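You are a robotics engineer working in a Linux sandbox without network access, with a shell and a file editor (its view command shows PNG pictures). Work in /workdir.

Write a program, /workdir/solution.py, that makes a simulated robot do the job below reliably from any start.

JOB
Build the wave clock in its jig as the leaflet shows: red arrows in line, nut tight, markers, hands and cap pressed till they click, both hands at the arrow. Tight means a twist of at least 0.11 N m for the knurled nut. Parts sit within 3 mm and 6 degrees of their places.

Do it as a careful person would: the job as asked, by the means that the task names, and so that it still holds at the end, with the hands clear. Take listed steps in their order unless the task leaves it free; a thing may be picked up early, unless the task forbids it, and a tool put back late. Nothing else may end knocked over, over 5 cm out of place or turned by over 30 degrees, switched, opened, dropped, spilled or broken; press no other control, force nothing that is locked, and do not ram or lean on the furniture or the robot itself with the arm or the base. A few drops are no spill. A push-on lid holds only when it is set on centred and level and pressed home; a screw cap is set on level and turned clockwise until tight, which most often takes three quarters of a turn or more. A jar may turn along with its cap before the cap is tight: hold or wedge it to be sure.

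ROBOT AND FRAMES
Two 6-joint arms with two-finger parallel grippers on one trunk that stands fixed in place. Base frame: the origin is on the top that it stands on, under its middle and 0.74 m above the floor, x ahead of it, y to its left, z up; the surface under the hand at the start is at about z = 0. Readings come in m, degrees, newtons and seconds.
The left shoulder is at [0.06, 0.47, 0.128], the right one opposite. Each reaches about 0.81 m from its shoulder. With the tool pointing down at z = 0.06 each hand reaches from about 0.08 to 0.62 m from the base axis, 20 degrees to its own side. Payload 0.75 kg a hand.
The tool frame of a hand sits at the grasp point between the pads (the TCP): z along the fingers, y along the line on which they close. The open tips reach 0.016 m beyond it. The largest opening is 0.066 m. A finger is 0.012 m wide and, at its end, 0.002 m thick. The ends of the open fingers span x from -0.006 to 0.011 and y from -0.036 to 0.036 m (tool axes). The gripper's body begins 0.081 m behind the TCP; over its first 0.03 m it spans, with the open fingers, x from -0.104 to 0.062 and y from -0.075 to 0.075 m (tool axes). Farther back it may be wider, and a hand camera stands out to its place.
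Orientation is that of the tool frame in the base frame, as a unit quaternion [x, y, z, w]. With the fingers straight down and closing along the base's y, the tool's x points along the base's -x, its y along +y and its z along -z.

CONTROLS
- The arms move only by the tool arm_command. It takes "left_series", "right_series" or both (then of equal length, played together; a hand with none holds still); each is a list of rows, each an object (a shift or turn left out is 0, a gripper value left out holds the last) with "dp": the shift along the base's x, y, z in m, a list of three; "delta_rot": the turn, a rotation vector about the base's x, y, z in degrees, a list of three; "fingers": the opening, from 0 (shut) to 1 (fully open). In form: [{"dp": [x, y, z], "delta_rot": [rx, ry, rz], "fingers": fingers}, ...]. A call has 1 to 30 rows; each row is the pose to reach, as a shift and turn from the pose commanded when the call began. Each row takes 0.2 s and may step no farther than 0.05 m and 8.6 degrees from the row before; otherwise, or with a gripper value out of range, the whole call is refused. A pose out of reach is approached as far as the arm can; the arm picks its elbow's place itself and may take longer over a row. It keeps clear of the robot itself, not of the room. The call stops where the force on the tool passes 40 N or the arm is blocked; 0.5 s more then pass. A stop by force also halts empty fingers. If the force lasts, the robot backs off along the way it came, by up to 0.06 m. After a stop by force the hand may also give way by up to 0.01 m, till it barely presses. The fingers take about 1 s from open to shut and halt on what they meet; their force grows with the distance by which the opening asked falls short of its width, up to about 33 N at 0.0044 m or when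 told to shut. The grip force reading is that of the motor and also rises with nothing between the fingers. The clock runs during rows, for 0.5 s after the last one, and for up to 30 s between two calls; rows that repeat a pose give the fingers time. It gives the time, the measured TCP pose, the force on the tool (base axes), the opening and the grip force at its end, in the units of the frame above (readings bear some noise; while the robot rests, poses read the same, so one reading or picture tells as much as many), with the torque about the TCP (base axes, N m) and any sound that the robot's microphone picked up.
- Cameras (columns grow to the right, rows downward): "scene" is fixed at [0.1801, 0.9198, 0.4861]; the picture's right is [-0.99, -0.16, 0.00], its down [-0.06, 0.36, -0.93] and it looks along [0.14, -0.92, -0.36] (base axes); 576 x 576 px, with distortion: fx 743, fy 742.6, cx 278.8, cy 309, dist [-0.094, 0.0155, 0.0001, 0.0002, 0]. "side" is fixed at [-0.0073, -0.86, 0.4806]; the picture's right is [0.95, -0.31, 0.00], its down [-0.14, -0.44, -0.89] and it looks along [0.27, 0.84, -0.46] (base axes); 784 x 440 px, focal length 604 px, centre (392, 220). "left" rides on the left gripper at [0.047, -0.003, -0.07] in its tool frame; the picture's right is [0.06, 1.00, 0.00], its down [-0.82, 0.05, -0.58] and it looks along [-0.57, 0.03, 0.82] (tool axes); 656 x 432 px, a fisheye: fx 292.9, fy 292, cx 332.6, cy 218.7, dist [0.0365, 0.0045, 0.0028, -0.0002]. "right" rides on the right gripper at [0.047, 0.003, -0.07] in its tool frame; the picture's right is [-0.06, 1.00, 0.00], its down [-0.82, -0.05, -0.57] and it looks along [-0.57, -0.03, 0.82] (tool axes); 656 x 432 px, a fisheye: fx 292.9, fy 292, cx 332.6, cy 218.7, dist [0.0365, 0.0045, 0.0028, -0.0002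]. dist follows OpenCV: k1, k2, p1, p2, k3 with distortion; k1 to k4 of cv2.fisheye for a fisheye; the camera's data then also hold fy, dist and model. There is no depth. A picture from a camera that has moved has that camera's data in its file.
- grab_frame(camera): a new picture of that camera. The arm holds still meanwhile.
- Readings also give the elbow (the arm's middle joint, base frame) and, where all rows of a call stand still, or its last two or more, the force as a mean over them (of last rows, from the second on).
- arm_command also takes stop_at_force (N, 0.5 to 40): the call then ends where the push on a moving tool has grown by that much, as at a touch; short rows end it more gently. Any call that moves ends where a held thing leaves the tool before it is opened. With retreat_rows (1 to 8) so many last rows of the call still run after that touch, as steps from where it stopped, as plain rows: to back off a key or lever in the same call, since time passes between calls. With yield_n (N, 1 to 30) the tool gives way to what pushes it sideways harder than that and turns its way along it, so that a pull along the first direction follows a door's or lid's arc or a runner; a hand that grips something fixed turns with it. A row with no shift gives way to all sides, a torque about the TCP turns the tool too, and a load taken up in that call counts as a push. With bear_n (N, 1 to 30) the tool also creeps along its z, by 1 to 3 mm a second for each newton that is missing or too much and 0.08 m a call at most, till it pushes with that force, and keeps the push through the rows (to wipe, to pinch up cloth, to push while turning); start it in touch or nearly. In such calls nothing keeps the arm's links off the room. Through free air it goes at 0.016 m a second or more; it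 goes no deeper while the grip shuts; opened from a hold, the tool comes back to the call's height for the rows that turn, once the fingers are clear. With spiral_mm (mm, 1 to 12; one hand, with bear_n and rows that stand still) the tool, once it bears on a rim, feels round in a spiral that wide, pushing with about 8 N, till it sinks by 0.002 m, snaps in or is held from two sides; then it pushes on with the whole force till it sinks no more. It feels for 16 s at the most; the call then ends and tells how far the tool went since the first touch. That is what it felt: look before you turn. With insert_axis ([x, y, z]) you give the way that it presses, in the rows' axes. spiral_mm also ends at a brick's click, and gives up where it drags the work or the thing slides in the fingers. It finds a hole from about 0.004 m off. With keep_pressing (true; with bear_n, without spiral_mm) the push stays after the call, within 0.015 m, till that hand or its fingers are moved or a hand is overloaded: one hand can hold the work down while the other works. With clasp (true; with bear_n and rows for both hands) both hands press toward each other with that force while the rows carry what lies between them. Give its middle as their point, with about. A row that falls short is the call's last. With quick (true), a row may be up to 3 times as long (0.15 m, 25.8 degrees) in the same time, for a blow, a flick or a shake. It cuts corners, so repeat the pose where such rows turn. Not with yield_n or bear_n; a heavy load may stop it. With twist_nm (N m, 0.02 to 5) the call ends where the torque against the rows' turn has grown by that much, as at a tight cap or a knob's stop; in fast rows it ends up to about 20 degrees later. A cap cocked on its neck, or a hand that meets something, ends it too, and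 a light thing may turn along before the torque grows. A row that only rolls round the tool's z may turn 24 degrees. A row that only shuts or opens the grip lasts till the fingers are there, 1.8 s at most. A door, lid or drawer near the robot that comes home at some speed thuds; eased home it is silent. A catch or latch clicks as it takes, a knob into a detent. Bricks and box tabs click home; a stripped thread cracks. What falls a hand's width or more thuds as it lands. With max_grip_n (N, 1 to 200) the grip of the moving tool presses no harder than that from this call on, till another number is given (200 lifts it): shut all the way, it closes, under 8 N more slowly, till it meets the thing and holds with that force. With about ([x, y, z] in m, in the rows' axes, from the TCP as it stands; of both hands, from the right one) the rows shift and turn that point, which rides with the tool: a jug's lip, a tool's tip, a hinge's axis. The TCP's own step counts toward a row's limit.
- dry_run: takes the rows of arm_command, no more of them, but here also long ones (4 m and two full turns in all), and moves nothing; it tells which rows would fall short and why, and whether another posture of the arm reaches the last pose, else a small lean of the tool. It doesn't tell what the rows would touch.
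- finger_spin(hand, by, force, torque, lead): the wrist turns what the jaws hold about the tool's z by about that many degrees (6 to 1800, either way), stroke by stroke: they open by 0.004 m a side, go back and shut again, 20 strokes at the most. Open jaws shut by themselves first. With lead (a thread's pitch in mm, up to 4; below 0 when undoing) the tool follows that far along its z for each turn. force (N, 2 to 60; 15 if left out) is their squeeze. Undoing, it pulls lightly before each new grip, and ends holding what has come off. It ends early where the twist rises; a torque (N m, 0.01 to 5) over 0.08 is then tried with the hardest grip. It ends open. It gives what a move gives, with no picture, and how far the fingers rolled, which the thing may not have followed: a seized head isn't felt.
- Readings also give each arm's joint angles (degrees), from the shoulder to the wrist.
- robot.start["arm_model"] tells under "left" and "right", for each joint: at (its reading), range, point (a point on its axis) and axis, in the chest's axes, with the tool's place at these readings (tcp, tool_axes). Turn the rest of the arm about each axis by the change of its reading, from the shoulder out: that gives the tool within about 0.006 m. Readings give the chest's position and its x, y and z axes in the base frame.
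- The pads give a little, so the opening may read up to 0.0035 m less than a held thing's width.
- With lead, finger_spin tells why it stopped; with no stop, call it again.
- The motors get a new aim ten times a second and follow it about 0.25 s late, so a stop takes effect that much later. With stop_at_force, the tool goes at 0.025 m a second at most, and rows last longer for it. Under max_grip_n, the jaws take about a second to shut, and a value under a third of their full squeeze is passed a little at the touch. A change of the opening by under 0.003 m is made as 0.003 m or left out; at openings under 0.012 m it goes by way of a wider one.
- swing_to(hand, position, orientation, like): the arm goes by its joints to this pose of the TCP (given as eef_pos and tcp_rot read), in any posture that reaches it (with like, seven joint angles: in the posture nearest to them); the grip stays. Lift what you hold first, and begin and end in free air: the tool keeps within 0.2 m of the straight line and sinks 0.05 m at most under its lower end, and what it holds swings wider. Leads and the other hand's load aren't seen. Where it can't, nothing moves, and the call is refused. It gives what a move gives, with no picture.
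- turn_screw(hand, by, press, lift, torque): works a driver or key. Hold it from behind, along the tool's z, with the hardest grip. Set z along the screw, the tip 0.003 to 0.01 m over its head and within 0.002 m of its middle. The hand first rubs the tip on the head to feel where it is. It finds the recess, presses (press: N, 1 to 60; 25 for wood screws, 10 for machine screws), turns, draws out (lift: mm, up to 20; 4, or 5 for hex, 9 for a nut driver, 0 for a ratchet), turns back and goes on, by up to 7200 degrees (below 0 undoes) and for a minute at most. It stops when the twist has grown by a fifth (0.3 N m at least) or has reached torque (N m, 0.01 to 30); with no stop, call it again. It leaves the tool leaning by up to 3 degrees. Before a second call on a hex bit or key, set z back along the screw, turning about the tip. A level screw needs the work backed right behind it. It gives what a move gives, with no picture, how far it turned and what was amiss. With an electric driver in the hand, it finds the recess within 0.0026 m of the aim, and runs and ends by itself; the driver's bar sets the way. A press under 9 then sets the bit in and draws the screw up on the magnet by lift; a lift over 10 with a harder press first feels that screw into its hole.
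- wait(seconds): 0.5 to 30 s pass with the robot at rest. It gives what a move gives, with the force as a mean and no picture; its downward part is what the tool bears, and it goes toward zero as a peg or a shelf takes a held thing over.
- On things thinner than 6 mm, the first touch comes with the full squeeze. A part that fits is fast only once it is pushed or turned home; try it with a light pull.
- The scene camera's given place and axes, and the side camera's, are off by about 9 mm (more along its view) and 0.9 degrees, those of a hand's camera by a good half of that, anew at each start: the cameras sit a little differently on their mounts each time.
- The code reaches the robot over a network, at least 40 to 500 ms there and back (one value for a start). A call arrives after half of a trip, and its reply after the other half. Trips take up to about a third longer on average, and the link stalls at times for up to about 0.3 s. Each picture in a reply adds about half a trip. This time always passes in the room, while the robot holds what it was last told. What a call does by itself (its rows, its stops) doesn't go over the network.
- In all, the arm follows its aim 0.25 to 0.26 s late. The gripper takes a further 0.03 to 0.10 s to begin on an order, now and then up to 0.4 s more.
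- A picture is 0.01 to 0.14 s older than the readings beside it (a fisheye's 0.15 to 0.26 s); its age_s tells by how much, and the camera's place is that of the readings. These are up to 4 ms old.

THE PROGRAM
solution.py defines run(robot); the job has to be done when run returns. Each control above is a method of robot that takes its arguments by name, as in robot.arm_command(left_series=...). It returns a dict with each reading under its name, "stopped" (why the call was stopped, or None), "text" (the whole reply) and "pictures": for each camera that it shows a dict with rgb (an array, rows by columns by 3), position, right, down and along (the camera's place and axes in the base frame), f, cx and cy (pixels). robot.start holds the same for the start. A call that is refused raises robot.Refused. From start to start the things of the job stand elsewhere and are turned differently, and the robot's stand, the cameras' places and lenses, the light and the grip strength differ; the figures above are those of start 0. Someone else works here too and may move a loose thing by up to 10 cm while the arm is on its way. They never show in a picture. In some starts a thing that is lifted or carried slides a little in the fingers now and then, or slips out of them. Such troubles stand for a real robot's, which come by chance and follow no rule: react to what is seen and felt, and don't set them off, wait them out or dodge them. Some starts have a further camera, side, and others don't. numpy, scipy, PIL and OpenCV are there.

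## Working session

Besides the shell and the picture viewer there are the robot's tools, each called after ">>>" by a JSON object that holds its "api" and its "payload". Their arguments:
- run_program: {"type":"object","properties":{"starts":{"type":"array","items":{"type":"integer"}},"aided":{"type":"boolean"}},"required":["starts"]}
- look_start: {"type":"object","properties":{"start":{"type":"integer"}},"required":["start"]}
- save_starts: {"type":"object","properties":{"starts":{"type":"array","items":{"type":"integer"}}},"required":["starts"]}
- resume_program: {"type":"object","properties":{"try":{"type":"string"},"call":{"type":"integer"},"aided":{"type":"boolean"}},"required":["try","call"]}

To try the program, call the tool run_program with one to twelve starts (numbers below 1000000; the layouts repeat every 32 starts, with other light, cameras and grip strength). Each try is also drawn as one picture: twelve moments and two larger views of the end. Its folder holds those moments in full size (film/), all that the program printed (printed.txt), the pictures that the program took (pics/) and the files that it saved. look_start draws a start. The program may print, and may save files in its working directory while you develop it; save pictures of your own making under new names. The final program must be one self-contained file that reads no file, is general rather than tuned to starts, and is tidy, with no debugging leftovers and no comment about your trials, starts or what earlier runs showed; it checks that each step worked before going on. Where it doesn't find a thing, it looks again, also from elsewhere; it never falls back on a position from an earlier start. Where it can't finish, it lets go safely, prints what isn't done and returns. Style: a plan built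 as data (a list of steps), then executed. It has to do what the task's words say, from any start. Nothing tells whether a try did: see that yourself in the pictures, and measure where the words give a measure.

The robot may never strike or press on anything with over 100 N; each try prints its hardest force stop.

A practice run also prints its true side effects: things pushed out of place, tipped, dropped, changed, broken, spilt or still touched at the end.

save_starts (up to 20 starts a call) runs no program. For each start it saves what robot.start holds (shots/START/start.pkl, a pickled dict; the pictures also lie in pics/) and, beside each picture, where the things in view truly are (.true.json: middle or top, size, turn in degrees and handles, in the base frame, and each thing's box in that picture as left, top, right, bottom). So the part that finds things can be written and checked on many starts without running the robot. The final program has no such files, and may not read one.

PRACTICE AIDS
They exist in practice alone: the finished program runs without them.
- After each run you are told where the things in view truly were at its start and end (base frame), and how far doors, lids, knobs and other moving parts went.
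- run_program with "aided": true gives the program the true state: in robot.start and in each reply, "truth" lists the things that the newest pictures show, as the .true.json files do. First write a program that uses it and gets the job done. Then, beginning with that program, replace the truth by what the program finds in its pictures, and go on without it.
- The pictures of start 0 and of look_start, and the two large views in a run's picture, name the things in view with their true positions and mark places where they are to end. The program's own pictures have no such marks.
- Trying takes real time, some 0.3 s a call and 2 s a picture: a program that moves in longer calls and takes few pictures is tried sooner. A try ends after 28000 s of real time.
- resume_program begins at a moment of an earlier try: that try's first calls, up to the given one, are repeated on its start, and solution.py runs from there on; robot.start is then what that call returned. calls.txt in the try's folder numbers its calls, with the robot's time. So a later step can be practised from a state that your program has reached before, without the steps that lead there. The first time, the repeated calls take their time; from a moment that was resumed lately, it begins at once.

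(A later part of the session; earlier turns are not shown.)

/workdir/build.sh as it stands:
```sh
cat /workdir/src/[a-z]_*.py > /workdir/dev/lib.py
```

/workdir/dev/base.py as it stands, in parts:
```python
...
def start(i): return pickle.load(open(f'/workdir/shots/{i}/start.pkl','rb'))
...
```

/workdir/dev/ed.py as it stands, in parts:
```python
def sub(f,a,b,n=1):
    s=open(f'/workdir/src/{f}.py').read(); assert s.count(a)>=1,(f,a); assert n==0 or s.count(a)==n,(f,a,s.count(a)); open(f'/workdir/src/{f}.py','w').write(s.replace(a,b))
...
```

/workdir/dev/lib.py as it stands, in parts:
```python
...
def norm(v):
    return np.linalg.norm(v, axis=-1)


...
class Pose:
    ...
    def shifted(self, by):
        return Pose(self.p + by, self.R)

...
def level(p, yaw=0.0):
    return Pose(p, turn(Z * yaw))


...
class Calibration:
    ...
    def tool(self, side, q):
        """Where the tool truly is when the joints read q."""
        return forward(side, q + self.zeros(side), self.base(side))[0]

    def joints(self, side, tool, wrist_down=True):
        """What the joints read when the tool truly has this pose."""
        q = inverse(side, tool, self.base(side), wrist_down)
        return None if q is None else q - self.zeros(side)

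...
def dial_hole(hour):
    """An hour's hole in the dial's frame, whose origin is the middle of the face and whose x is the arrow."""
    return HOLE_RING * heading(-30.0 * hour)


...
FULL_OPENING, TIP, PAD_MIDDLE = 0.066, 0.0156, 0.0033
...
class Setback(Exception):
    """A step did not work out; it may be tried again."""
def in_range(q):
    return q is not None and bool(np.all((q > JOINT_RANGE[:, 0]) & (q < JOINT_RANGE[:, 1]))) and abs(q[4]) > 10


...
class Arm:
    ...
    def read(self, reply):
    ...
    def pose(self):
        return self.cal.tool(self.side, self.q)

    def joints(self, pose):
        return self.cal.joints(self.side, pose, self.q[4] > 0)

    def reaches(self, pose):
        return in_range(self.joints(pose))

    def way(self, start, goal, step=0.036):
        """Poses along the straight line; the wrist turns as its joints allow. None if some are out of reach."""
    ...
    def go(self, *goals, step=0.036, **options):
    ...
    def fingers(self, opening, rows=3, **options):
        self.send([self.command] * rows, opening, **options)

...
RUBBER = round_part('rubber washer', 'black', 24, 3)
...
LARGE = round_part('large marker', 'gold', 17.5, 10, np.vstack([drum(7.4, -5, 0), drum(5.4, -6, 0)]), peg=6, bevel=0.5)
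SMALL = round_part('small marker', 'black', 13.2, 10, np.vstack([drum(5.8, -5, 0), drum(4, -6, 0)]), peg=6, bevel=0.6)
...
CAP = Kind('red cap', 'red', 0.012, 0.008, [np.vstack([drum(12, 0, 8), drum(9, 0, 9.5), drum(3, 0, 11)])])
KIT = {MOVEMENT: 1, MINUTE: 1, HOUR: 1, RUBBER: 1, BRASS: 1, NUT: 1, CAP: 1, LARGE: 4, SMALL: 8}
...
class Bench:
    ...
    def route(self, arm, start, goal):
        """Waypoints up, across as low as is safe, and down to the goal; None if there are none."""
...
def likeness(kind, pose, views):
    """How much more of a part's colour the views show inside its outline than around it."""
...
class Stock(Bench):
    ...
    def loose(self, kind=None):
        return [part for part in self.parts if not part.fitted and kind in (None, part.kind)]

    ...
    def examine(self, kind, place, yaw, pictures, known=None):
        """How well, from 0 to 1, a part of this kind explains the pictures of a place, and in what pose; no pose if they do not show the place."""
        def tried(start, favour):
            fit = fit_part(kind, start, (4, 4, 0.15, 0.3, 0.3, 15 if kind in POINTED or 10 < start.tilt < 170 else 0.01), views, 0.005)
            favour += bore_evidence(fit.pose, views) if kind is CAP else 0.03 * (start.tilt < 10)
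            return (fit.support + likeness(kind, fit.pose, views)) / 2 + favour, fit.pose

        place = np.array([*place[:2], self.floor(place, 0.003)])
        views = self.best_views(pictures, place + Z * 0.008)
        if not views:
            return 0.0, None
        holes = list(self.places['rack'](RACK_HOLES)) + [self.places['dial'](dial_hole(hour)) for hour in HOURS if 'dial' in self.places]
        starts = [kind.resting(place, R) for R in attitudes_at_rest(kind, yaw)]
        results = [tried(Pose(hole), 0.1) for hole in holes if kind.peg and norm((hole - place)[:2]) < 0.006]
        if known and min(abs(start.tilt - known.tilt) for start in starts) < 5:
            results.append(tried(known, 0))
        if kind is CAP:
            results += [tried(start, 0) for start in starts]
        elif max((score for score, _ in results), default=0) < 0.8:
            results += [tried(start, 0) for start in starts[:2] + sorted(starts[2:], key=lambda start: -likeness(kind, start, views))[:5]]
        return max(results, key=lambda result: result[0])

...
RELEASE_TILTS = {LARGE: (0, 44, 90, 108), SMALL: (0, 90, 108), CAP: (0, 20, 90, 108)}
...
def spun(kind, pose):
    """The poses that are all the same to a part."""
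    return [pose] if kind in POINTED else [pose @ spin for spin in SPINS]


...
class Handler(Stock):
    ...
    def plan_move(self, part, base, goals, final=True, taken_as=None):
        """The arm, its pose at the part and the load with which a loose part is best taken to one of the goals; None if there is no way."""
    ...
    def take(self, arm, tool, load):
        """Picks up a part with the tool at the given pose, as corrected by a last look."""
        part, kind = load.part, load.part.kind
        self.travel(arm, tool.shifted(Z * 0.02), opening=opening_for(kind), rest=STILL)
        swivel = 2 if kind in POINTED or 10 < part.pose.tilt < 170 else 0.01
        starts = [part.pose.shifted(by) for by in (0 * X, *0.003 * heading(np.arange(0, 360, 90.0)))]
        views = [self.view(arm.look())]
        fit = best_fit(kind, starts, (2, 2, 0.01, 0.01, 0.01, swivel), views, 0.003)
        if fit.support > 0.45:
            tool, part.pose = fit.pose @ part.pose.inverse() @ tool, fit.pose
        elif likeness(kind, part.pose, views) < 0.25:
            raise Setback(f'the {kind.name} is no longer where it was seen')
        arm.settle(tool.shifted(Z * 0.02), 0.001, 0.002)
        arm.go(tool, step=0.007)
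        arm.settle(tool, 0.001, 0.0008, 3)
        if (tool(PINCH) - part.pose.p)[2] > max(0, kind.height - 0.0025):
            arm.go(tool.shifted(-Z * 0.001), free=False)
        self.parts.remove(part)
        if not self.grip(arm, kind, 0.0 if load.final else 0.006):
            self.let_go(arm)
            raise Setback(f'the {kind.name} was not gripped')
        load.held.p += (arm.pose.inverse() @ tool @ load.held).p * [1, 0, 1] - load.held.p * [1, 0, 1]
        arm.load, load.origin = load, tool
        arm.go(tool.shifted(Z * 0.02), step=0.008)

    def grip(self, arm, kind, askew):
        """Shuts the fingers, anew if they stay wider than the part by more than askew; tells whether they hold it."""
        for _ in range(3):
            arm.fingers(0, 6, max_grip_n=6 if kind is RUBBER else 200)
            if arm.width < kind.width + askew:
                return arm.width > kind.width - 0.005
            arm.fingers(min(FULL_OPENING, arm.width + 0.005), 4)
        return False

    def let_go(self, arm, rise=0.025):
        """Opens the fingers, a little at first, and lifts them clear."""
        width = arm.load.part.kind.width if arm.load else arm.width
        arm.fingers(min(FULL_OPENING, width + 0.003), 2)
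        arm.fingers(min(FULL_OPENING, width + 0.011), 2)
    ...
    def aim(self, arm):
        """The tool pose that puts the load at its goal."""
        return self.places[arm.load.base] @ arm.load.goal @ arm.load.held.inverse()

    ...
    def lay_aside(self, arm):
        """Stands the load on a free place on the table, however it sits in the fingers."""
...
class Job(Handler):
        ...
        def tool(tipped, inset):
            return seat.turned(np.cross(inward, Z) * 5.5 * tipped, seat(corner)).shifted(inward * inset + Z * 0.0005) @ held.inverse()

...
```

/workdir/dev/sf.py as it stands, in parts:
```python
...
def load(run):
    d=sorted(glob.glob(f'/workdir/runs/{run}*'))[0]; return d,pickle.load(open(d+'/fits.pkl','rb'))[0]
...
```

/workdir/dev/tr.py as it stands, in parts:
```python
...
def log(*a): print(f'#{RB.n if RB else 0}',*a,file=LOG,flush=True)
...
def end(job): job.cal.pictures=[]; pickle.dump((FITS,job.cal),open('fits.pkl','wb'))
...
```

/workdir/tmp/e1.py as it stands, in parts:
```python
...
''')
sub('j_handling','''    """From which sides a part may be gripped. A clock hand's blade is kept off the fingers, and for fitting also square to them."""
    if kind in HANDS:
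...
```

```bash
cd /workdir/dev; cat > e2.py <<'E'
from ed import *
sub('i_stock', """        if kind is CAP:
            results += [tried(start, 0) for start in starts]
        elif max((score for score, _ in results), default=0) < 0.8:
            results += [tried(start, 0) for start in starts[:2] + sorted(starts[2:], key=lambda start: -likeness(kind, start, views))[:5]]
""", """        if kind is not CAP and not known:
            starts[2:] = sorted(starts[2:], key=lambda start: -likeness(kind, start, views))[:5]
        if kind is CAP or max((score for score, _ in results), default=0) < 0.8:
            results += [tried(start, 0) for start in starts]
""")
sub('j_handling', """        if not self.grip(arm, kind, 0.0 if load.final else 0.006):
""", """        askew = self.grip(arm, kind)
        if not -0.005 < askew < 0.006 * (kind in RELEASE_TILTS):
""")
sub('j_handling', """        arm.go(tool.shifted(Z * 0.02), step=0.008)

    def grip(self, arm, kind, askew):
        \"\"\"Shuts the fingers, anew if they stay wider than the part by more than askew; tells whether they hold it.\"\"\"
        for _ in range(3):
            arm.fingers(0, 6, max_grip_n=6 if kind is RUBBER else 200)
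            if arm.width < kind.width + askew:
                return arm.width > kind.width - 0.005
            arm.fingers(min(FULL_OPENING, arm.width + 0.005), 4)
        return False
""", """        arm.go(tool.shifted(Z * 0.02), step=0.008)
        if askew > 0 and load.base != 'table':
            self.lay_aside(arm)
            raise Setback(f'the {kind.name} did not lie as it seemed to')

    def grip(self, arm, kind):
        \"\"\"Shuts the fingers, anew if they stay wider than the part; gives by how much they are wider in the end.\"\"\"
        for number in range(3):
            if number:
                arm.fingers(min(FULL_OPENING, arm.width + 0.005), 4)
            arm.fingers(0, 6, max_grip_n=6 if kind is RUBBER else 200)
            if arm.width < kind.width:
                break
        return arm.width - kind.width
""")
E
cat ed.py; python3 e2.py; sh ../build.sh; cat driver.py; grep -E "DONE|STEP" ../runs/045_start149/log.txt | tail -14; grep -n "self.grip(" ../src/*.py
```

```text
def sub(f,a,b,n=1):
    s=open(f'/workdir/src/{f}.py').read(); assert s.count(a)>=1,(f,a); assert n==0 or s.count(a)==n,(f,a,s.count(a)); open(f'/workdir/src/{f}.py','w').write(s.replace(a,b))
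def redef(f,name,new,indent='    '):
    """replace a whole def (with its decorators)"""
    import re
    s=open(f'/workdir/src/{f}.py').read()
    m=list(re.finditer(rf'^(?:{indent}@\w+\n)?{indent}def {name}\(.*\n(?:(?:{indent}    .*)?\n)*',s,re.M)); assert len(m)==1,(name,len(m))
    m=m[0]; old=m.group(0); tail=old[len(old.rstrip('\n')):]
    open(f'/workdir/src/{f}.py','w').write(s[:m.start()]+(new.strip('\n')+tail if new else '')+s[m.end():])
import sys
sys.path.insert(0, '/workdir/dev')
import tr
def run(robot):
    tr.drive(robot)
#376 DONE 12 clock 1046.7
#376 STEP 13 marker clicked in at 12
#404 DONE 13 clock 1116.5
#404 STEP 14 marker clicked in at 3
#427 DONE 14 clock 1172.5
#427 STEP 15 marker clicked in at 6
#456 DONE 15 clock 1238.3
#456 STEP 16 marker clicked in at 9
#509 DONE 16 clock 1365.6
#509 STEP 17 marker clicked in at 1
#537 DONE 17 clock 1428.7
#537 STEP 18 marker clicked in at 2
#556 DONE 18 clock 1472.5
#556 STEP 19 marker clicked in at 4
../src/j_handling.py:197:        askew = self.grip(arm, kind)
```

```bash
cd /workdir/dev; grep -B14 -A22 "no way" ../runs/045_start140/log.txt | grep -v examine | cut -c1-230 | head -60; sed -n 1,200p ../src/h_bench.py
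```

```text
#435   fit refit dial_shape d [-0.8, 0.1, 0.4] [ 0.  -0.   1.3] sup 0.76/42 -> [307.1, 98.2, 55.4] yaw-0.9 tilt0.0
#442     peck [-0.5, -0.6, 6.3] [ 0.2 -0.1  0.1] F [-2.3 -3.9  6.5] w 0.0161
#446     peck [0.3, 1.0, 7.2] [ 0.4 -0.3  0.1] F [0.5 1.5 7.9] w 0.0161
#454     peck [-0.6, -0.6, 6.5] [ 0.4 -0.2  0.1] F [-0.4 -1.3  2.9] w 0.0161
#462     peck [-0.1, 0.4, 7.2] [ 0.4 -0.2  0.1] F [-0.1 -1.1  6.3] w 0.0161
#468   NOTE right None ['heard: snap'] at [305.8, 3.0, 72.8] w 0.0161
#468     peck [-0.4, -1.8, 1.8] [ 0.1 -0.  -0.1] F [-2.  -5.7 -1.1] w 0.0161
#468   let_go [305.1, 0.2, 56.8] yaw74.0 tilt0.1 miss [-0.4, -1.8, 1.8]
#471 DONE 14 clock 1111.5
#471 STEP 15 marker clicked in at 6
#475   plan_move large marker [60.7, -94.4, 5.8] yaw0.0 tilt0.0 left gripyaw  lean 5/5 depth 3.5 to dial [210.8, 99.7, 55.0] yaw-75.9 tilt0.0 q [90. 47. 57. -2. 74.  0.] [ 68.  12. 106.  -1.  60.  -8.] cpu2.7
#479   fit take large marker d [0.0, 1.9, -0.0] [-0.  0. -0.] sup 0.91/69 -> [60.7, -92.5, 5.8] yaw0.0 tilt0.0
#484   take w 0.0164 cpu0.7
#484 PRINT Setback: the left arm has no way to [0.211 0.098 0.093].
#484 RECOVER
#484 PRINT Setback: the left arm has no way to [0.211 0.098 0.093].
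#484 RECOVER
#485   fit measure_load large marker d [-0.2, 0.1, 0.9] [-0.  -0.3 -0. ] sup 1.00/43 -> [-0.2, 0.1, 0.9]
#487   fit measure_load large marker d [-0.1, 0.0, 0.2] [-0.  -0.2  0. ] sup 1.00/43 -> [-0.1, 0.0, 0.2]
#489   let_go [115.3, -72.4, 6.9] yaw-89.9 tilt0.2 miss [0.3, 2.5, 0.6]
#497   plan_move large marker [115.8, -74.5, 5.9] yaw0.0 tilt0.0 left gripyaw  lean 5/5 depth 3.5 to dial [210.8, 99.7, 55.0] yaw-75.9 tilt0.0 q [84. 43. 65. -1. 71. -6.] [ 68.  12. 106.  -1.  60.  -8.] cpu1.4
#500   fit take large marker d [-0.7, 1.5, 0.0] [ 0.  0. -0.] sup 0.91/67 -> [115.1, -73.1, 5.9] yaw0.0 tilt0.0
#507   take w 0.0164 cpu0.2
#509   fit measure_load large marker d [-0.4, 0.0, 0.8] [-0.  -0.4 -0. ] sup 1.00/44 -> [-0.4, 0.0, 0.8]
#509   fit refit dial_shape d [0.9, -0.8, 0.5] [ 0.  -0.  -0.6] sup 0.81/68 -> [308.0, 97.4, 55.5] yaw-1.5 tilt0.0
#512     peck [-0.7, 0.8, 2.1] [ 0.1  0.1 -0. ] F [0.1 0.7 2.6] w 0.0164
#513   NOTE left None ['heard: snap'] at [212.1, 98.0, 72.7] w 0.0164
#513     push12 [-0.3, 0.9, 1.0] [ 0.  0. -0.] F [ 0.5 -1.4 13. ] w 0.0164
#514     push3 [-0.4, 0.8, 0.9] [ 0.  0. -0.] F [-1.6 -1.7  3.1] w 0.0164
#514   let_go [211.4, 100.7, 55.9] yaw-76.5 tilt0.0 miss [-0.4, 0.8, 0.9]
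#517 DONE 15 clock 1215.5
#517 STEP 16 marker clicked in at 9
#522   fit refit board_shape d [0.0, -0.0, 0.4] [-0.  -0.   0.1] sup 0.96/129 -> [249.8, -142.1, 0.5] yaw-90.0 tilt0.0
#522   plan_move large marker [210.2, -202.2, 12.0] yaw0.0 tilt0.0 dial NONE cpu0.1
#522   plan_move large marker [210.2, -202.2, 12.0] yaw0.0 tilt0.0 right gripyaw  lean 0/0 depth 3.5 to table [115.0, -75.0, 6.3] yaw90.0 tilt0.0 q [ 61.   4. 126.   1.  52.   5.] [ 82.  18. 105.   1.  58.  -4.] cpu1.0


# ---------------------------------------------------------------- the workplace

TABLE = Solid(Pose([0.3, 0, -0.1]), 3, 3, 0.1)
STAND_SIZE = 0.15
REST = {side: Pose([0.27, SHOULDER[side][1] * 0.95, 0.22], DOWN) for side in SIDES}
CRUISING_HEIGHTS = (0.065, 0.085, 0.105, 0.13, 0.18)
# Ways of looking at a place: the tool's pitch, roll and yaw.
VIEWS = [(-22, 0, 0), (10, 70, -20), (5, -70, 20), (25, 0, 35), (-10, 100, 40), (20, -20, -40), (-10, -100, -30), (-35, 0, 30), (35, 0, 0), (0, 150, 0), (-40, 0, -30)]
WIDE_VIEWS = [(-8, 0, 0), (0, 80, 0), (0, -80, 0)] + VIEWS
CLOSE_VIEWS = [(-12, 0, -15), (20, 0, 30), (22, 0, -35)] + VIEWS
SHAPES = {'dial': dial_shape, 'jig': jig_shape, **{name: partial(board_shape, name) for name in BOARDS}}
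# Where each landmark is looked for: by which arm, and within which ranges of x and y.
HAUNTS = {'dial': ('left', (0.03, 0.52), (0.12, 0.52)), 'jig': ('left', (0.12, 0.48), (-0.11, 0.22)),
          'tray': ('right', (0.25, 0.6), (-0.42, -0.02)), 'rack': ('right', (0.08, 0.44), (-0.38, -0.02))}


@dataclass(eq=False)
class Part:
    """A part on the bench or in the clock."""
    kind: Kind
    pose: Pose
    fitted: bool = False

    @property
    def middle(self):
        return self.kind.middle(self.pose)

    def solids(self):
        """Its body, then what stands out from it."""
        if self.kind is MOVEMENT:
            return [Solid(self.pose, 0.056, 0.056, 0.016), Solid(self.pose, 0.008, None, 0.032), Solid(self.pose, 0.005, None, 0.0415),
                    Solid(self.pose, 0.003, None, 0.0545), Solid(self.pose @ level([0.039, 0, 0]), 0.022, 0.018, 0.002)]
        solids = [Solid(self.pose, self.kind.width, None, self.kind.height)]
        if self.kind in HANDS:
            length, breadth = self.kind.solids[1].max(0)[:2]
            solids += [Solid(self.pose @ level([length / 2 + 0.008, 0, 0]), length - 0.016, 2 * breadth, 0.0015), Solid(self.pose @ level([0.008, 0, 0]), 0.016, 0.008, 0.0015)]
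        return solids


class Bench:
    """What is known of the workplace, and how the arms get about in it."""

    def __init__(self, robot):
        self.cal, self.clicks = Calibration(), []
        self.arms = {side: Arm(robot, side, self.cal, self.clicks) for side in SIDES}
        self.left, self.right = self.arms.values()
        self.left.other, self.right.other = self.right, self.left
        self.places, self.parts, self.stand = {'table': Pose()}, [], None

    def tall_solids(self):
        foot, length = (self.places['leaflet'], LEAFLET_LENGTH + 0.04) if 'leaflet' in self.places else (level([0.48, 0.04, 0]), 0.66)
        return TRUNK + PEDESTALS + [Solid(foot @ Pose(X * 0.005, turn(Y * 30)), 0.02, length, 0.31)]

    def surfaces(self, without=()):
        """The flat-topped things on which a part can lie."""
        solids = [Solid(self.places[name], *size) for name, size in BOARDS.items() if name in self.places]
        if 'tray' in self.places:
            solids += [Solid(self.places['tray'] @ level(foot), length, breadth, BAR_TOP) for foot, length, breadth in BARS]
        if 'jig' in self.places:
            jig = self.places['jig']
            solids += [Solid(jig, 2 * JIG_RADIUS, None, JIG_FLOOR), Solid(jig @ level([0.12, 0, 0]), 0.06, 2 * TAB_HALF, JIG_FLOOR),
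                       Solid(jig @ level([0.008, 0, 0]), 0.096, 0.08, POCKET_FLOOR)]
        if 'dial' in self.places and 'dial' not in without:
            solids.append(pillar(self.places['dial'].p * [1, 1, 0], 2 * DIAL_RADIUS, self.places['dial'].p[2]))
        return solids + [self.stand] * bool(self.stand)

    def solids(self, without=()):
        """All the low things that a hand could run into, the table included."""
        solids = [TABLE, TRUNK_FOOT] + self.surfaces(without) + [solid for part in self.parts if part not in without for solid in part.solids()]
        if 'jig' in self.places:
            jig = self.places['jig']
            solids += [Solid(jig, 2 * POCKET_OUTER, 2 * POCKET_OUTER, POCKET_TOP)] + [pillar(jig(post), 0.012, POST_TOP) for post in POSTS]
        return solids

    def headroom(self, arm, pose):
        """How far an arm with its tool at this pose stays from the tall things, itself and where it once fell short; negative if out of reach."""
        q = arm.joints(pose)
        if not in_range(q):
            return -1.0
        hand, tall = pose(hand_points(0.04)[::3]), self.tall_solids()
        centres, radii = limb_balls(self.cal, arm.side, q)
        upper_arm = np.vstack([SHOULDER[arm.side] + np.outer([0, 0.5], centres[0] - SHOULDER[arm.side]), centres[:3]])
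        barred = [norm(np.maximum(pose.p - end.p, [-1, -1, 0])) + norm(turn_of(pose.R @ end.R.T)) / 1000 - 0.01 for end in arm.dead_ends]
        return min(gap(tall + KEEP_OUT, hand), gap(tall + [TABLE], centres[3:], radii[3:]), norm(hand[:, None] - upper_arm).min() - 0.045, *barred)

    def route(self, arm, start, goal):
        """Waypoints up, across as low as is safe, and down to the goal; None if there are none."""
        shoulder, solids = SHOULDER[arm.side], self.solids()
        least = min(0.015, self.headroom(arm, goal) - 0.003, max(self.headroom(arm, start), 0) - 0.003)
        skin = np.vstack([hand_points(arm.width)[::2], hand_points(FULL_OPENING)[::2] if arm.load is None else arm.load.points()])
        for detour, height in itertools.product((None, 0.34, 0.26), CRUISING_HEIGHTS):
            across = [pose.shifted(Z * max(0, height - pose.p[2])) for pose in (start, goal)]
            first, last = map(arm.joints, across)
            if first is None or last is None:
                continue
            if detour:
                middle = self.cal.tool(arm.side, (first + last) / 2)
                outward = heading(np.clip(bearing(middle.p - shoulder) * SENSE[arm.side], -70, 65) * SENSE[arm.side])
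                across.insert(1, Pose(shoulder * [1, 1, 0] + detour * outward + Z * max(pose.p[2] for pose in across), middle.R))
            ways = [arm.way(a, b, 0.025) for a, b in zip(across, across[1:])]
            if None in ways or not in_range(last) or not arm.reaches(goal):
                continue
            poses = sum(ways, across[:1])
            if all(gap(solids, pose(skin)) > 0.019 for pose in poses) and all(self.headroom(arm, pose) > least for pose in poses[2::2]):
                stops = across + [goal]
                return [b for a, b in zip([start] + stops, stops) if norm(b.p - a.p) > 0.002 or norm(turn_of(b.R @ a.R.T)) > 1] or [goal]
        return None

    def travel(self, arm, goal, alone=True, **options):
        """Takes an arm to the goal by a clear route, after sending the other arm out of the way."""
        other = arm.other
        if alone and abs(other.pose.p[1] - goal.p[1]) < 0.45 and norm(other.pose.p - REST[other.side].p) > 0.03:
            self.travel(other, REST[other.side], alone=False)
        stops = self.route(arm, arm.pose, goal)
        if stops is None:
            raise Setback(f'the {arm.side} arm has no clear way to {goal.p.round(3)}')
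        arm.go(*stops, **options)

    def viewpoints(self, arm, target, distance, views=VIEWS):
        """Tool poses, clear of everything and short of full stretch, from which an arm's camera sees the target."""
        for farther, (pitch, roll, yaw) in itertools.product((1, 1.35), views):
            pose = arm.view_of(target, distance * farther, pitch, roll, yaw)
            clear = self.headroom(arm, pose) > 0.025 and gap(self.solids(), pose(hand_points(FULL_OPENING))) > 0.02
            if clear and arm.joints(pose)[2] > 32 and self.route(arm, arm.pose, pose):
                yield pose

    def looks(self, arm, target, distance, count, views=VIEWS, apart=0):
        """Pictures of the target from one viewpoint after the other, their lines of sight at least apart degrees from each other."""
        sights = []
        for pose in self.viewpoints(arm, target, distance, views):
            sight = pose(MOUNT[arm.side].p) - target
            if all(angle_between(sight, other) >= apart for other in sights):
                sights.append(sight)
                self.travel(arm, pose, opening=FULL_OPENING if arm.load is None else None, rest=STILL)
                yield arm.look()
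            if len(sights) == count:
                return

    def view(self, picture):
        return picture, self.cal.camera(picture)

    def learn_fingers(self):
        """Places each camera against its hand's fingers."""
        for arm in self.arms.values():
            self.travel(arm, REST[arm.side].turned(Y * 15).shifted(X * 0.05), alone=False, opening=FULL_OPENING)
            for opening in (0.018, FULL_OPENING):
                arm.fingers(opening, 5)
                self.cal.absorb(arm.look(), ['fingers'])

    def find_landmark(self, name):
        """Looks about until a landmark's edges are found; gives its pose and the picture."""
        def allowed(cells):
            x, y = cells[..., 0], cells[..., 1]
            taken = [norm(cells - pose.p) < 0.09 for other, pose in self.places.items() if other in HAUNTS and other != name]
            return (x > xs[0]) & (x < xs[1]) & (y > ys[0]) & (y < ys[1]) & ~np.any(taken, axis=0)

        side, xs, ys = HAUNTS[name]
        for picture in self.looks(self.arms[side], np.array([min(np.mean(xs), 0.36), np.mean(ys), 0.02]), 0.35, 6, WIDE_VIEWS):
            pose, score = spot_landmark(self.cal, [picture], name, allowed)
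            if score < 0.45:
                continue
            if name not in BOARDS:
                plain = partial(dial_shape, hours=(), centre=False) if name == 'dial' else partial(jig_shape, turned=False)
                pose = fit_shape(plain, pose, (20, 20, 0.01, 0.01, 0.01, 0.01), [self.view(picture)], 0.02).pose
                yaw = spot_arrow(self.cal, [picture], pose.p + Z * JIG_FLOOR * (name == 'jig'), 0.07 if name == 'dial' else 0.13)
                if yaw is None:
                    continue
                pose = level(pose.p, yaw)
            fit = fit_shape(SHAPES[name], pose, (15, 15, 8, 2, 2, 5), [self.view(picture)], 0.015 if name in BOARDS else 0.008)
            if fit.support > 0.4 and fit.count > 35:
                return level([*fit.pose.p[:2], pose.p[2]], fit.pose.yaw), picture
        raise Setback(f'the {name} was not found')

    def absorb(self, pictures, names=None, reach=None):
        for picture in pictures:
            self.cal.absorb(picture, names or list(self.cal.homes), reach)
            self.places.update({name: self.cal.landmark(name) for name in self.cal.homes})

    def add_landmark(self, name):
        if name in self.cal.homes:
            return
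        pose, picture = self.find_landmark(name)
        self.cal.add_landmark(name, SHAPES[name], pose)
        self.absorb([picture], [name], 14)

    def tour(self, arm, target, count, names=None):
        """Calibrates an arm on pictures of the landmarks from several sides."""
        self.absorb(self.looks(arm, target, 0.2, count), names)

    def scenes(self):
        return [picture for picture in self.cal.pictures if 'fingers' not in picture.sightings]

    def find_leaflet(self):
        """The leaflet's foot is the first pale edge beyond the jig."""
        pose, score = spot_landmark(self.cal, self.scenes(), 'leaflet', lambda cells: cells[..., 0] > self.places['jig'].p[0] + JIG_RADIUS)
        if score > 0.5:
            self.places['leaflet'] = pose
```

```bash
cd /workdir/dev; grep -B3 "no way" ../runs/045_start150/log.txt | grep -v examine | cut -c1-230 | head; cat ../src/e_arm.py
```

```text
#669   plan_move small marker [327.2, -158.8, 11.9] yaw-0.0 tilt0.0 left gripyaw  lean 30/30 depth 1.5 to dial [300.4, 186.3, 55.0] yaw-2.8 tilt0.0 q [67. 55. 43. -1. 50. 10.] [ 62.   1. 125. -34.  43.  86.] cpu0.8
#672   fit take small marker d [-0.2, -0.2, 0.0] [-0. -0.  0.] sup 0.86/63 -> [327.0, -158.9, 11.9] yaw0.0 tilt0.0
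#681   take w 0.0115 cpu0.3
#681 PRINT Setback: the left arm has no way to [0.297 0.186 0.094].
#681 RECOVER
#682 PRINT Setback: the left arm has no way to [0.297 0.186 0.094].


# ---------------------------------------------------------------- moving an arm

FULL_OPENING, TIP, PAD_MIDDLE = 0.066, 0.0156, 0.0033
# So many rows at rest let an arm come to a standstill before a picture.
STILL = 4
PINCH = np.array([PAD_MIDDLE, 0, TIP])
STIFFNESS = np.array([43, 265, 227, 78, 74, 10.4])
JOINT_RANGE = np.array([[-170, 170], [-95, 68], [20, 172], [-165, 165], [-100, 121], [-168, 168]])


class Setback(Exception):
    """A step did not work out; it may be tried again."""


def in_range(q):
    return q is not None and bool(np.all((q > JOINT_RANGE[:, 0]) & (q < JOINT_RANGE[:, 1]))) and abs(q[4]) > 10


def joint_lag(side, q):
    """How far the joints trail their command: by weight, and by friction in either direction."""
    tool, points, axes = forward(side, q)
    weights = ((1, 0.35 * points[1] + 0.65 * points[2], 7.8), (2, (points[2] + points[3]) / 2, 7.8), (5, tool([0, 0, -0.12]), 7.4))
    load = sum((np.cross(at - points, -Z * weight) * axes).sum(1) * (np.arange(6) <= last) for last, at, weight in weights)
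    return -load * [0, 0.146, 0.146, 0.8, 0.3, 0], np.array([0.1, 0.3, 0.19, 0.15, 0.22, 0.2]) + np.abs(load) * [0, 0.053, 0.05, 0.1, 0, 0]


def eased(count):
    """Fractions of a way that takes about count steps, slow at both ends."""
    speeds = np.ones(1) if count <= 1 else np.r_[0.45, np.ones(int(np.ceil(count - 1))), 0.5, 0.2]
    return np.cumsum(speeds) / speeds.sum()


class Arm:
    """One arm. Its poses are true ones: the calibration and the joints' lag are allowed for."""

    def __init__(self, robot, side, cal, clicks):
        self.robot, self.side, self.cal, self.clicks, self.load, self.other = robot, side, cal, clicks, None, None
        self.read(robot.start)
        self.command = forward(side, self.q)[0].shifted(Z * 0.0053).turned(Y * -0.87)
        self.doubt, self.dead_ends = 1.0, []

    def read(self, reply):
        self.reply = reply
        self.width, self.force = reply[self.side + '_grip_width'], np.array(reply[self.side + '_contact_force'])
        told = Pose(reply[self.side + '_eef_pos'], Rotation.from_quat(reply[self.side + '_tcp_rot']).as_matrix())
        q = np.delete(np.array(reply[self.side + '_joint angles'], float), 2)
        tool, points, axes = forward(self.side, q)
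        J = np.vstack([np.eye(6) / 0.04, np.radians(np.cross(axes, tool.p - points)).T / 0.00008, axes.T / 0.04])
        self.q = q + np.linalg.lstsq(J, np.r_[np.zeros(6), (told.p - tool.p) / 0.00008, turn_of(told.R @ tool.R.T) / 0.04], rcond=None)[0]

    @property
    def pose(self):
        return self.cal.tool(self.side, self.q)

    def joints(self, pose):
        return self.cal.joints(self.side, pose, self.q[4] > 0)

    def reaches(self, pose):
        return in_range(self.joints(pose))

    def way(self, start, goal, step=0.036):
        """Poses along the straight line; the wrist turns as its joints allow. None if some are out of reach."""
        first, last = self.joints(start), self.joints(goal)
        if first is None or not in_range(last):
            return None
        swing = np.abs(last - first)[3:].max()
        poses = [start.towards(goal, part) for part in eased(max(norm(goal.p - start.p) / step, norm(turn_of(goal.R @ start.R.T)) / 6.5))]
        if swing > 60 or not all(map(self.reaches, poses[2:])):
            parts = eased(max(norm(goal.p - start.p) / step, swing / 6.5))
            poses = [Pose(start.p + part * (goal.p - start.p), self.cal.tool(self.side, first + part * (last - first)).R) for part in parts]
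        return poses if all(map(self.reaches, poses[2:])) else None

    def within_limits(self, commands):
        """The commands, with more put in wherever a step would be too long for one row."""
        pieces = (int(max(norm(b.p - a.p) / 0.049, norm(turn_of(b.R @ a.R.T)) / 8.4)) + 1 for a, b in zip([self.command] + commands, commands))
        return [a.towards(b, (k + 1) / count) for a, b, count in zip([self.command] + commands, commands, pieces) for k in range(count)]

    def send(self, commands, opening=None, **options):
        rows = [{'dp': (c.p - self.command.p).tolist(), 'delta_rot': turn_of(c.R @ self.command.R.T).tolist()} for c in self.within_limits(commands)]
        if opening is not None:
            rows = [dict(row, fingers=float(np.clip(opening / FULL_OPENING, 0, 1))) for row in rows]
        try:
            reply = self.robot.arm_command(**{self.side + '_series': rows}, **options)
        except self.robot.Refused as refusal:
            raise Setback(f'a move of the {self.side} arm was refused: {refusal}') from refusal
        self.command = commands[-1]
        self.note(reply, 'bear_n' in options)

    def note(self, reply, adrift=False):
        """Takes in a reply. After a call that steered itself, the commanded pose is guessed and then learnt anew."""
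        self.read(reply)
        self.other.read(reply)
        self.listen(reply)
        self.cut_short = bool(reply['stopped']) or 'out of reach' in reply['text']
        if adrift or self.cut_short:
            self.command, self.doubt = forward(self.side, self.q + joint_lag(self.side, self.q)[0])[0], 1.0

    def listen(self, reply):
        """Notes each snap of a part going home as 1, and each pop of one coming out as -1."""
        self.clicks += [1 if sound == 'snap' else -1 for line in re.findall('heard:.*', reply['text']) for sound in re.findall('snap|pop', line)]

    def commands_for(self, poses):
        """The commands that take the tool through these poses, and the one that then holds it still."""
        commands, before, way = [], self.q, np.zeros(6)
        for pose in poses:
            q = self.joints(pose)
            if q is None:
                raise Setback(f'the {self.side} arm cannot reach {pose.p.round(3)}')
            moving = np.abs(q - before) > [0.025, 0.04, 0.04, 0.08, 0.08, 0.15]
            way, before = np.where(moving, np.sign(q - before), way), np.where(moving, q, before)
            sag, friction = joint_lag(self.side, q)
            commands.append(forward(self.side, q + sag + way * friction)[0])
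        return commands, forward(self.side, q + sag + 0.3 * way * friction)[0]

    def follow(self, poses, opening=None, rest=1, free=True, **options):
        """Moves through the poses. A move through free air also corrects the idea of the commanded pose."""
        commands, holding = self.commands_for(poses)
        commands = self.within_limits(commands + commands[-1:] * 2 + [holding] * rest)
        for k in range(0, len(commands), 30):
            self.send(commands[k:k + 30], opening, **options)
            if self.cut_short:
                return False
        if free:
            miss = forward(self.side, self.q)[0], forward(self.side, self.joints(poses[-1]))[0]
            self.command = self.command.shifted(self.doubt * (miss[0].p - miss[1].p)).turned(self.doubt * turn_of(miss[0].R @ miss[1].R.T))
            self.doubt = max(0.25, self.doubt * 0.6)
        return True

    def go(self, *goals, step=0.036, **options):
        ways = [self.way(a, b, step) for a, b in zip((self.pose,) + goals, goals)]
        if None in ways:
            raise Setback(f'the {self.side} arm has no way to {goals[-1].p.round(3)}')
        if not self.follow(sum(ways, []), **options):
            if not self.reply['stopped']:
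                self.dead_ends.append(self.pose)
            raise Setback(f'the {self.side} arm was stopped: {self.reply["stopped"] or "out of reach"}')

    def settle(self, goal, within=0.0006, height=0.0012, tries=6):
        """Corrects until the tool is within a level distance, and a height, of the goal."""
        for _ in range(tries):
            miss = self.pose.p - goal.p
            if norm(miss[:2]) < within and abs(miss[2]) < height:
                return
            self.go(goal)

    def lower(self, goal, most):
        """Goes slowly down to the goal, and makes up for stopping short by aiming up to most below it."""
        self.go(goal, step=0.003, free=False)
        short = self.pose.p[2] - goal.p[2]
        if short > 0.001:
            self.go(goal.shifted(-Z * min(short, most)), step=0.003, free=False)

    def yielding(self, pose, force, at):
        """The pose to aim at so that the tool, kept at this pose by what it touches at the point at, exerts the force."""
        q = self.joints(pose)
        if q is None:
            raise Setback(f'the {self.side} arm cannot reach {pose.p.round(3)}')
        tool, points, axes = forward(self.side, q)
        return self.cal.tool(self.side, q + np.degrees((np.cross(tool(at) - points, force) * axes).sum(1) / STIFFNESS))

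    def push(self, goal, forces, at):
        """Leans down on what the tool touches with one force after the other, such that it does not slide off the goal."""
        aims = [self.joints(self.yielding(goal, -Z * force, at)) for force in forces]
        self.send([forward(self.side, q + joint_lag(self.side, q)[0])[0] for q in aims])

    @property
    def twist(self):
        """The torque against a clockwise turn of the downward hand."""
        return self.reply[self.side + '_ft_torque'][2]

    def fingers(self, opening, rows=3, **options):
        self.send([self.command] * rows, opening, **options)

    def look(self):
        reply = self.robot.grab_frame(camera=self.side)
        self.listen(reply)
        return Picture(self.side, reply['pictures'][self.side], self.q, self.width, self.cal)

    def view_of(self, target, distance, pitch=0.0, roll=0.0, yaw=0.0, off=18.0):
        """The tool pose from which the camera sees a target at a distance, off degrees from the fingers' direction."""
        R = attitude(bearing(target - SHOULDER[self.side]) + yaw, pitch, roll)
        return Pose(target - distance * R @ turn(-Y * off) @ Z - R @ MOUNT[self.side].p, R)
```

```bash
cd /workdir/dev; cat > r3.py <<'E'
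import pickle,sys
from lib import *
import tr
for run,ck,kind,p,goal,hour in (('045_start140',14,LARGE,[.0607,-.0925,.0058],0,6),('045_start150',None,SMALL,[.327,-.1589,.0119],0,None)):
    import glob,re
    if ck is None:
        L=open(f'/workdir/runs/{run}/log.txt').read(); i=L.index('#681 PRINT'); m=re.findall(r'STEP (\d+) marker clicked in at (\d+)',L[:i])[-1]; ck=int(m[0])-1; hour=int(m[1])
    n,job=pickle.load(open(f'/workdir/runs/{run}/ck_{ck}.pkl','rb'))
    part=min(job.loose(),key=lambda q:norm(q.pose.p-p)); kind={'large marker':LARGE,'small marker':SMALL}[part.kind.name]; part.kind=kind; part.pose=level(p)
    for q in job.parts: q.kind={k.name:k for k in KIT}[q.kind.name]
    arm,tool,load=job.plan_move(part,'dial',spun(kind,level(dial_hole(hour))))
    print(arm.side,arm.joints(tool).round())
    job.parts.remove(part); arm.q=arm.joints(tool.shifted(Z*.02)); arm.load=load; arm.width=kind.width-.0015
    g=job.aim(arm).shifted(Z*.02); stops=job.route(arm,arm.pose,g)
    for a,b in zip([arm.pose]+stops,stops): print(b.p.round(3),arm.joints(b).round(),[arm.way(a,b,s) is not None for s in (.025,.036,.01)])
E
python3 r3.py
```

```text
left [90. 46. 58. -2. 74.  0.]
[ 0.061 -0.095  0.18 ] [ 90.  50.  21.  -2. 107.   0.] [True, True, True]
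[0.211 0.098 0.18 ] [68.  6. 92. -1. 80. -8.] [True, True, True]
[0.211 0.098 0.092] [ 68.  10. 104.  -1.  64.  -8.] [True, True, True]
left [67. 55. 43. -1. 50. 10.]
[ 0.325 -0.155  0.105] [67. 55. 30. -1. 64.  9.] [True, True, True]
[0.296 0.186 0.105] [ 62.  -2. 122. -31.  48.  81.] [True, True, True]
[0.296 0.186 0.094] [ 62.  -1. 124. -32.  46.  83.] [True, True, True]
```

```bash
cd /workdir/dev; cat > e3.py <<'E'
from ed import *
sub('h_bench', """            if first is None or last is None:
                continue
""", """            if first is None or not in_range(last) or (start.p[2] < height and not in_range(first)):
                continue
""")
sub('h_bench', """            if None in ways or not in_range(last) or not arm.reaches(goal):
""", """            if None in ways or not arm.reaches(goal):
""")
E
python3 e3.py; sh ../build.sh; W=190 sh lg.sh 045_start155 8 9 | cut -c1-190 | head -70; W=190 sh lg.sh 045_start144 11 12; sed -n '/def lay_dial/,/def fit_dial/p' ../src/k_job.py
```

```text
#185 STEP 8 dial on the posts arrows in line
#189 fit refit dial_shape d [0.0 0.0 -0.1] [-0. -0. 0.] sup 0.91/357 -> [348.3 313.3 45.9] yaw-46.9 tilt0.0
#189 plan_dial_move turn 0 dial [348.3 313.3 46.0] yaw-46.9 tilt0.0 q [-16. 34. 109. 48. 106. 113.] [ 51. 23. 138. 157. 65. 95.]
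#191 fit pinch_dial dial_shape d [-0.1 -0.4 0.1] [-0.2 0. -0.2] sup 0.69/99 -> [348.1 312.8 46.1] yaw-47.1 tilt0.2
#200 fit sight_dial dial_shape d [-2.5 -12.2 -1.6] [0.4 0. 0.6] sup 0.41/49 -> [347.6 -12.0 112.6] yaw-0.3 tilt7.0
#200 fit sight_dial dial_shape d [-0.0 -0.1 -0.0] [ 0.1 -0. 0.1] sup 0.41/49 -> [347.6 -12.1 112.6] yaw-0.2 tilt7.1
#200 fit sight_dial dial_shape d [-8.1 -19.7 -1.5] [ 0.7 -0.5 0. ] sup 0.38/50 -> [347.7 -12.0 112.7] yaw6.2 tilt7.1
#200 fit sight_dial dial_shape d [-0.1 -0.1 -0.1] [ 0.1 -0.3 1.7] sup 0.38/50 -> [347.6 -12.1 112.6] yaw7.9 tilt7.1
#200 fit sight_dial dial_shape d [3.9 -5.5 -1.6] [0.3 0.8 0.4] sup 0.43/50 -> [347.5 -12.1 112.6] yaw-7.5 tilt7.1
#200 fit sight_dial dial_shape d [0.1 -0.1 -0.0] [ 0.1 0.1 -0.1] sup 0.42/51 -> [347.6 -12.2 112.6] yaw-7.6 tilt7.2
#200 fit sight_dial dial_shape d [-5.5 -17.1 -0.4] [-3.1 1.8 4.6] sup 0.25/34 -> [354.9 -1.3 113.8] yaw17.6 tilt6.0
#200 fit sight_dial dial_shape d [0.3 -0.9 -0.2] [0.5 0.3 0.7] sup 0.26/35 -> [355.2 -2.2 113.6] yaw18.3 tilt6.5
#200 fit sight_dial dial_shape d [11.2 0.5 -1.6] [0.1 1.6 0.3] sup 0.36/52 -> [347.5 -12.1 112.6] yaw-14.6 tilt7.0
#200 fit sight_dial dial_shape d [0.1 0.0 0.0] [-0. 0.1 0.1] sup 0.36/52 -> [347.6 -12.1 112.6] yaw-14.6 tilt7.1
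#200 fit sight_dial dial_shape d [1.1 -7.1 6.2] [-0.1 -0.1 -0.4] sup 0.08/12 -> [365.2 17.4 120.3] yaw19.7 tilt6.5
#200 fit sight_dial dial_shape d [-0.0 -0.2 0.4] [ 0.1 0.2 -0.1] sup 0.09/14 -> [365.2 17.2 120.8] yaw19.6 tilt6.7
#200 fit sight_dial dial_shape d [19.0 5.3 -1.7] [0.2 2.3 0. ] sup 0.39/52 -> [347.4 -12.2 112.5] yaw-21.9 tilt7.1
#200 fit sight_dial dial_shape d [0.1 0.0 0.0] [-0. 0.1 0. ] sup 0.39/51 -> [347.5 -12.2 112.5] yaw-21.9 tilt7.1
#200 fit sight_dial dial_shape d [0.4 -3.4 -1.4] [-0.1 0.5 -0.2] sup 0.06/8 -> [367.0 30.0 112.7] yaw26.9 tilt6.9
#200 fit sight_dial dial_shape d [0.3 -0.2 0.1] [-0.2 -0. -0.4] sup 0.09/12 -> [367.3 29.8 112.8] yaw26.4 tilt6.8
#200 fit sight_dial dial_shape d [18.8 6.6 -2.4] [ 1. -2.1 -1.2] sup 0.34/38 -> [338.7 -14.9 111.8] yaw-30.0 tilt8.2
#200 fit sight_dial dial_shape d [1.1 0.0 -0.3] [ 0.2 0.5 -0.1] sup 0.37/42 -> [339.8 -14.9 111.5] yaw-30.1 tilt8.3
#200 PRINT Setback: the dial is not where it should be.
#200 RECOVER
#203 fit sight_dial dial_shape d [-2.7 -12.5 -1.7] [0.5 0.1 0.6] sup 0.40/48 -> [348.0 -12.5 115.5] yaw-0.3 tilt6.6
#203 fit sight_dial dial_shape d [-0.0 -0.1 -0.0] [ 0.1 -0. 0.1] sup 0.40/48 -> [348.0 -12.6 115.4] yaw-0.3 tilt6.7
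#203 fit sight_dial dial_shape d [-8.3 -19.8 -1.6] [ 0.6 -0.7 0.9] sup 0.37/49 -> [348.0 -12.2 115.5] yaw6.9 tilt6.5
#203 fit sight_dial dial_shape d [-0.2 -0.2 -0.1] [ 0.2 -0.5 2.8] sup 0.39/54 -> [347.9 -12.4 115.4] yaw9.8 tilt6.6
#203 fit sight_dial dial_shape d [3.8 -5.6 -1.7] [0.2 0.8 0.4] sup 0.43/49 -> [348.0 -12.3 115.5] yaw-7.6 tilt6.5
#203 fit sight_dial dial_shape d [0.2 -0.2 -0.1] [ 0.2 -0.1 3.1] sup 0.93/106 -> [348.2 -12.5 115.4] yaw-4.4 tilt6.7
#205 fit sight_dial dial_shape d [0.2 0.3 -0.4] [0.1 0.1 0.1] sup 0.90/126 -> [353.1 1.7 111.8] yaw-0.5 tilt6.9
#205 fit sight_dial dial_shape d [0.0 0.0 -0.0] [-0. -0. -0.] sup 0.91/127 -> [353.1 1.7 111.8] yaw-0.6 tilt6.9
#207 fit sight_dial dial_shape d [-0.1 0.1 0.5] [-0. -0.2 -0.1] sup 0.90/123 -> [350.2 0.9 98.5] yaw-1.1 tilt6.3
#207 fit sight_dial dial_shape d [-0.0 0.0 0.0] [-0. -0. -0.] sup 0.90/123 -> [350.2 0.9 98.5] yaw-1.1 tilt6.3
#209 fit sight_dial dial_shape d [0.0 -0.2 -0.3] [-0. 0.1 -0. ] sup 0.90/123 -> [350.7 1.3 93.7] yaw-1.0 tilt7.0
#209 fit sight_dial dial_shape d [0.0 0.0 0.0] [-0. 0. 0.] sup 0.90/123 -> [350.7 1.3 93.7] yaw-1.0 tilt7.0
#211 fit sight_dial dial_shape d [0.1 0.2 0.2] [ 0.1 -0.2 -0. ] sup 0.90/118 -> [350.1 0.2 71.4] yaw-1.2 tilt6.6
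#211 fit sight_dial dial_shape d [-0.0 0.0 0.0] [-0. -0. -0.] sup 0.90/118 -> [350.1 0.2 71.4] yaw-1.2 tilt6.6
#213 fit sight_dial dial_shape d [0.0 -0.2 -0.2] [-0.1 0.1 0. ] sup 0.88/121 -> [352.9 1.6 71.7] yaw-0.6 tilt6.4
#213 fit sight_dial dial_shape d [-0.0 0.0 0.0] [-0. -0. 0.] sup 0.88/121 -> [352.9 1.6 71.7] yaw-0.6 tilt6.4
#215 fit sight_dial dial_shape d [-0.2 0.1 -0.1] [ 0. 0. -0.1] sup 0.91/118 -> [350.7 0.3 72.3] yaw-1.1 tilt6.3
#215 fit sight_dial dial_shape d [0.0 0.0 0.0] [ 0. 0. -0.] sup 0.91/118 -> [350.7 0.3 72.3] yaw-1.1 tilt6.3
#217 fit sight_dial dial_shape d [0.4 0.2 0.2] [-0. 0.1 0.1] sup 0.87/119 -> [352.9 1.5 72.5] yaw-0.6 tilt6.3
#217 fit sight_dial dial_shape d [0.0 0.0 0.0] [ 0. 0. -0.] sup 0.87/119 -> [352.9 1.5 72.5] yaw-0.6 tilt6.3
#219 fit sight_dial dial_shape d [-0.2 -0.1 -0.1] [-0. -0.1 -0.1] sup 0.89/117 -> [350.5 0.4 71.2] yaw-1.0 tilt6.5
#219 fit sight_dial dial_shape d [-0.0 0.0 -0.0] [-0. -0. 0.] sup 0.89/117 -> [350.5 0.4 71.2] yaw-1.0 tilt6.5
#221 fit sight_dial dial_shape d [0.2 0.1 -0.0] [ 0. -0. 0.] sup 0.90/118 -> [350.8 0.5 70.5] yaw-1.0 tilt6.7
#221 fit sight_dial dial_shape d [0.0 0.0 0.0] [-0. 0. 0.] sup 0.90/118 -> [350.8 0.5 70.5] yaw-1.0 tilt6.7
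#234 fit sight_dial dial_shape d [-0.3 0.3 0.5] [-0.1 -0.1 -0.3] sup 0.92/339 -> [351.0 1.3 55.5] yaw-1.3 tilt0.1
#234 fit sight_dial dial_shape d [-0.0 0.0 0.0] [-0. -0. -0.] sup 0.92/340 -> [351.0 1.4 55.5] yaw-1.3 tilt0.1
#261 STEP 11 nut on the shaft
#265 plan_move knurled nut [398.6 -181.9 16.0] yaw-0.0 tilt0.0 right lean 20/20 depth 4.5 to dial [303.3 105.4 62.0] yaw59.9 tilt0.0 q [ 42. 16. 112. -9. 36. 16.] [67. 46. 49. -4. 68. 7.]
#267 fit take knurled nut d [0.2 -0.1 0.0] [ 0. -0. 0.] sup 0.84/71 -> [398.8 -181.9 16.0] yaw-0.0 tilt0.0
#271 take w 0.017
#273 fit measure_load knurled nut d [0.1 -0.0 0.4] [-0. 0.8 0. ] sup 1.00/48 -> [0.1 -0.0 0.4]
#273 fit refit dial_shape d [-0.1 0.0 0.6] [-0. -0. -0.] sup 0.91/98 -> [303.2 105.4 55.6] yaw-1.0 tilt0.0
#282 PRINT Setback: the knurled nut does not go over the shaft.
#282 RECOVER
#285 fit measure_load knurled nut d [0.3 -0.1 0.8] [0. 3.6 0. ] sup 1.00/46 -> [0.3 -0.1 0.8]
#285 fit refit dial_shape d [0.1 0.2 0.6] [ 0. -0. -0.] sup 0.93/90 -> [303.3 105.6 55.6] yaw-1.1 tilt0.0
#291 let_go [302.8 105.5 62.5] yaw59.8 tilt0.2 miss [-0.5 -0.1 0.5]
    def lay_dial(self):
        """The left hand holds the dial by its rim; the right camera guides it over the shaft and on to the posts."""
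        left, right, load = self.left, self.right, self.left.load
        left.settle(self.dial_over_seat(load.held, 0.06), 0.003, 0.003)
        self.check_grip(left)
        in_the_way = [pillar(centre - Z * 0.08, 0.12, 0.16) for centre in (*limb_balls(self.cal, 'left', left.q)[0], left.pose(-Z * 0.06))]
        viewpoints = self.viewpoints(right, self.on_shaft(PIN_TOP).p, 0.21, [(pitch, roll, 0) for pitch in (0, 12, -12, 24) for roll in (0, 60, -60)])
        viewpoint = next((pose for pose in viewpoints if gap(in_the_way, pose(hand_points(FULL_OPENING))) > 0.01 and pose.p[2] > 0.16), None)
        if viewpoint is None:
            raise Setback('the right camera cannot watch the dial')
        right.go(right.pose.shifted(Z * max(0, viewpoint.p[2] - right.pose.p[2])), viewpoint, rest=STILL)
        for height, within in ((0.06, 0.01), (0.042, 0.001), (0.0165, 0.0005)):
            for _ in range(6):
                left.go(self.dial_over_seat(load.held, height), step=0.007, rest=STILL, free=height > 0.02)
                swivels = [(left.pose @ load.held).turned(Z * angle, left.pose(PINCH)) for angle in (0, 7, -7, 14, -14, 21, -21, 28, -28)]
                seen = self.sight_dial(swivels, [right.look()], 0.012 if height > 0.05 else 0.004)
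                load.held = left.pose.inverse() @ seen
                if norm((seen(-Z * 0.003) - self.on_shaft(0).p)[:2]) < within:
                    break
        left.go(self.dial_over_seat(load.held, 0.0095), step=0.003, rest=STILL, free=False)
        self.release_dial(self.dial_seat())
        self.travel(left, REST['left'], alone=False)

    def dial_is_home(self):
        """Looks whether the dial lies flat on the posts, over the shaft, with its arrow in line."""
        seat = self.dial_seat()
        if self.left.load or norm(self.places['dial'].p - seat.p) > 0.05:
            return False
        seen = self.sight_dial([seat.turned(Z * yaw) for yaw in (0, 6, -6, 12, -12)], self.close_views(seat.p, 0.2, self.right), 0.008)
        self.places['dial'] = level([*seen.p[:2], FACE], seen.yaw)
        return abs(seen.p[2] - FACE) < 0.002 and seen.tilt < 1.5 and abs(wrap(seen.yaw - seat.yaw)) < 3

    def fit_dial(self):
```

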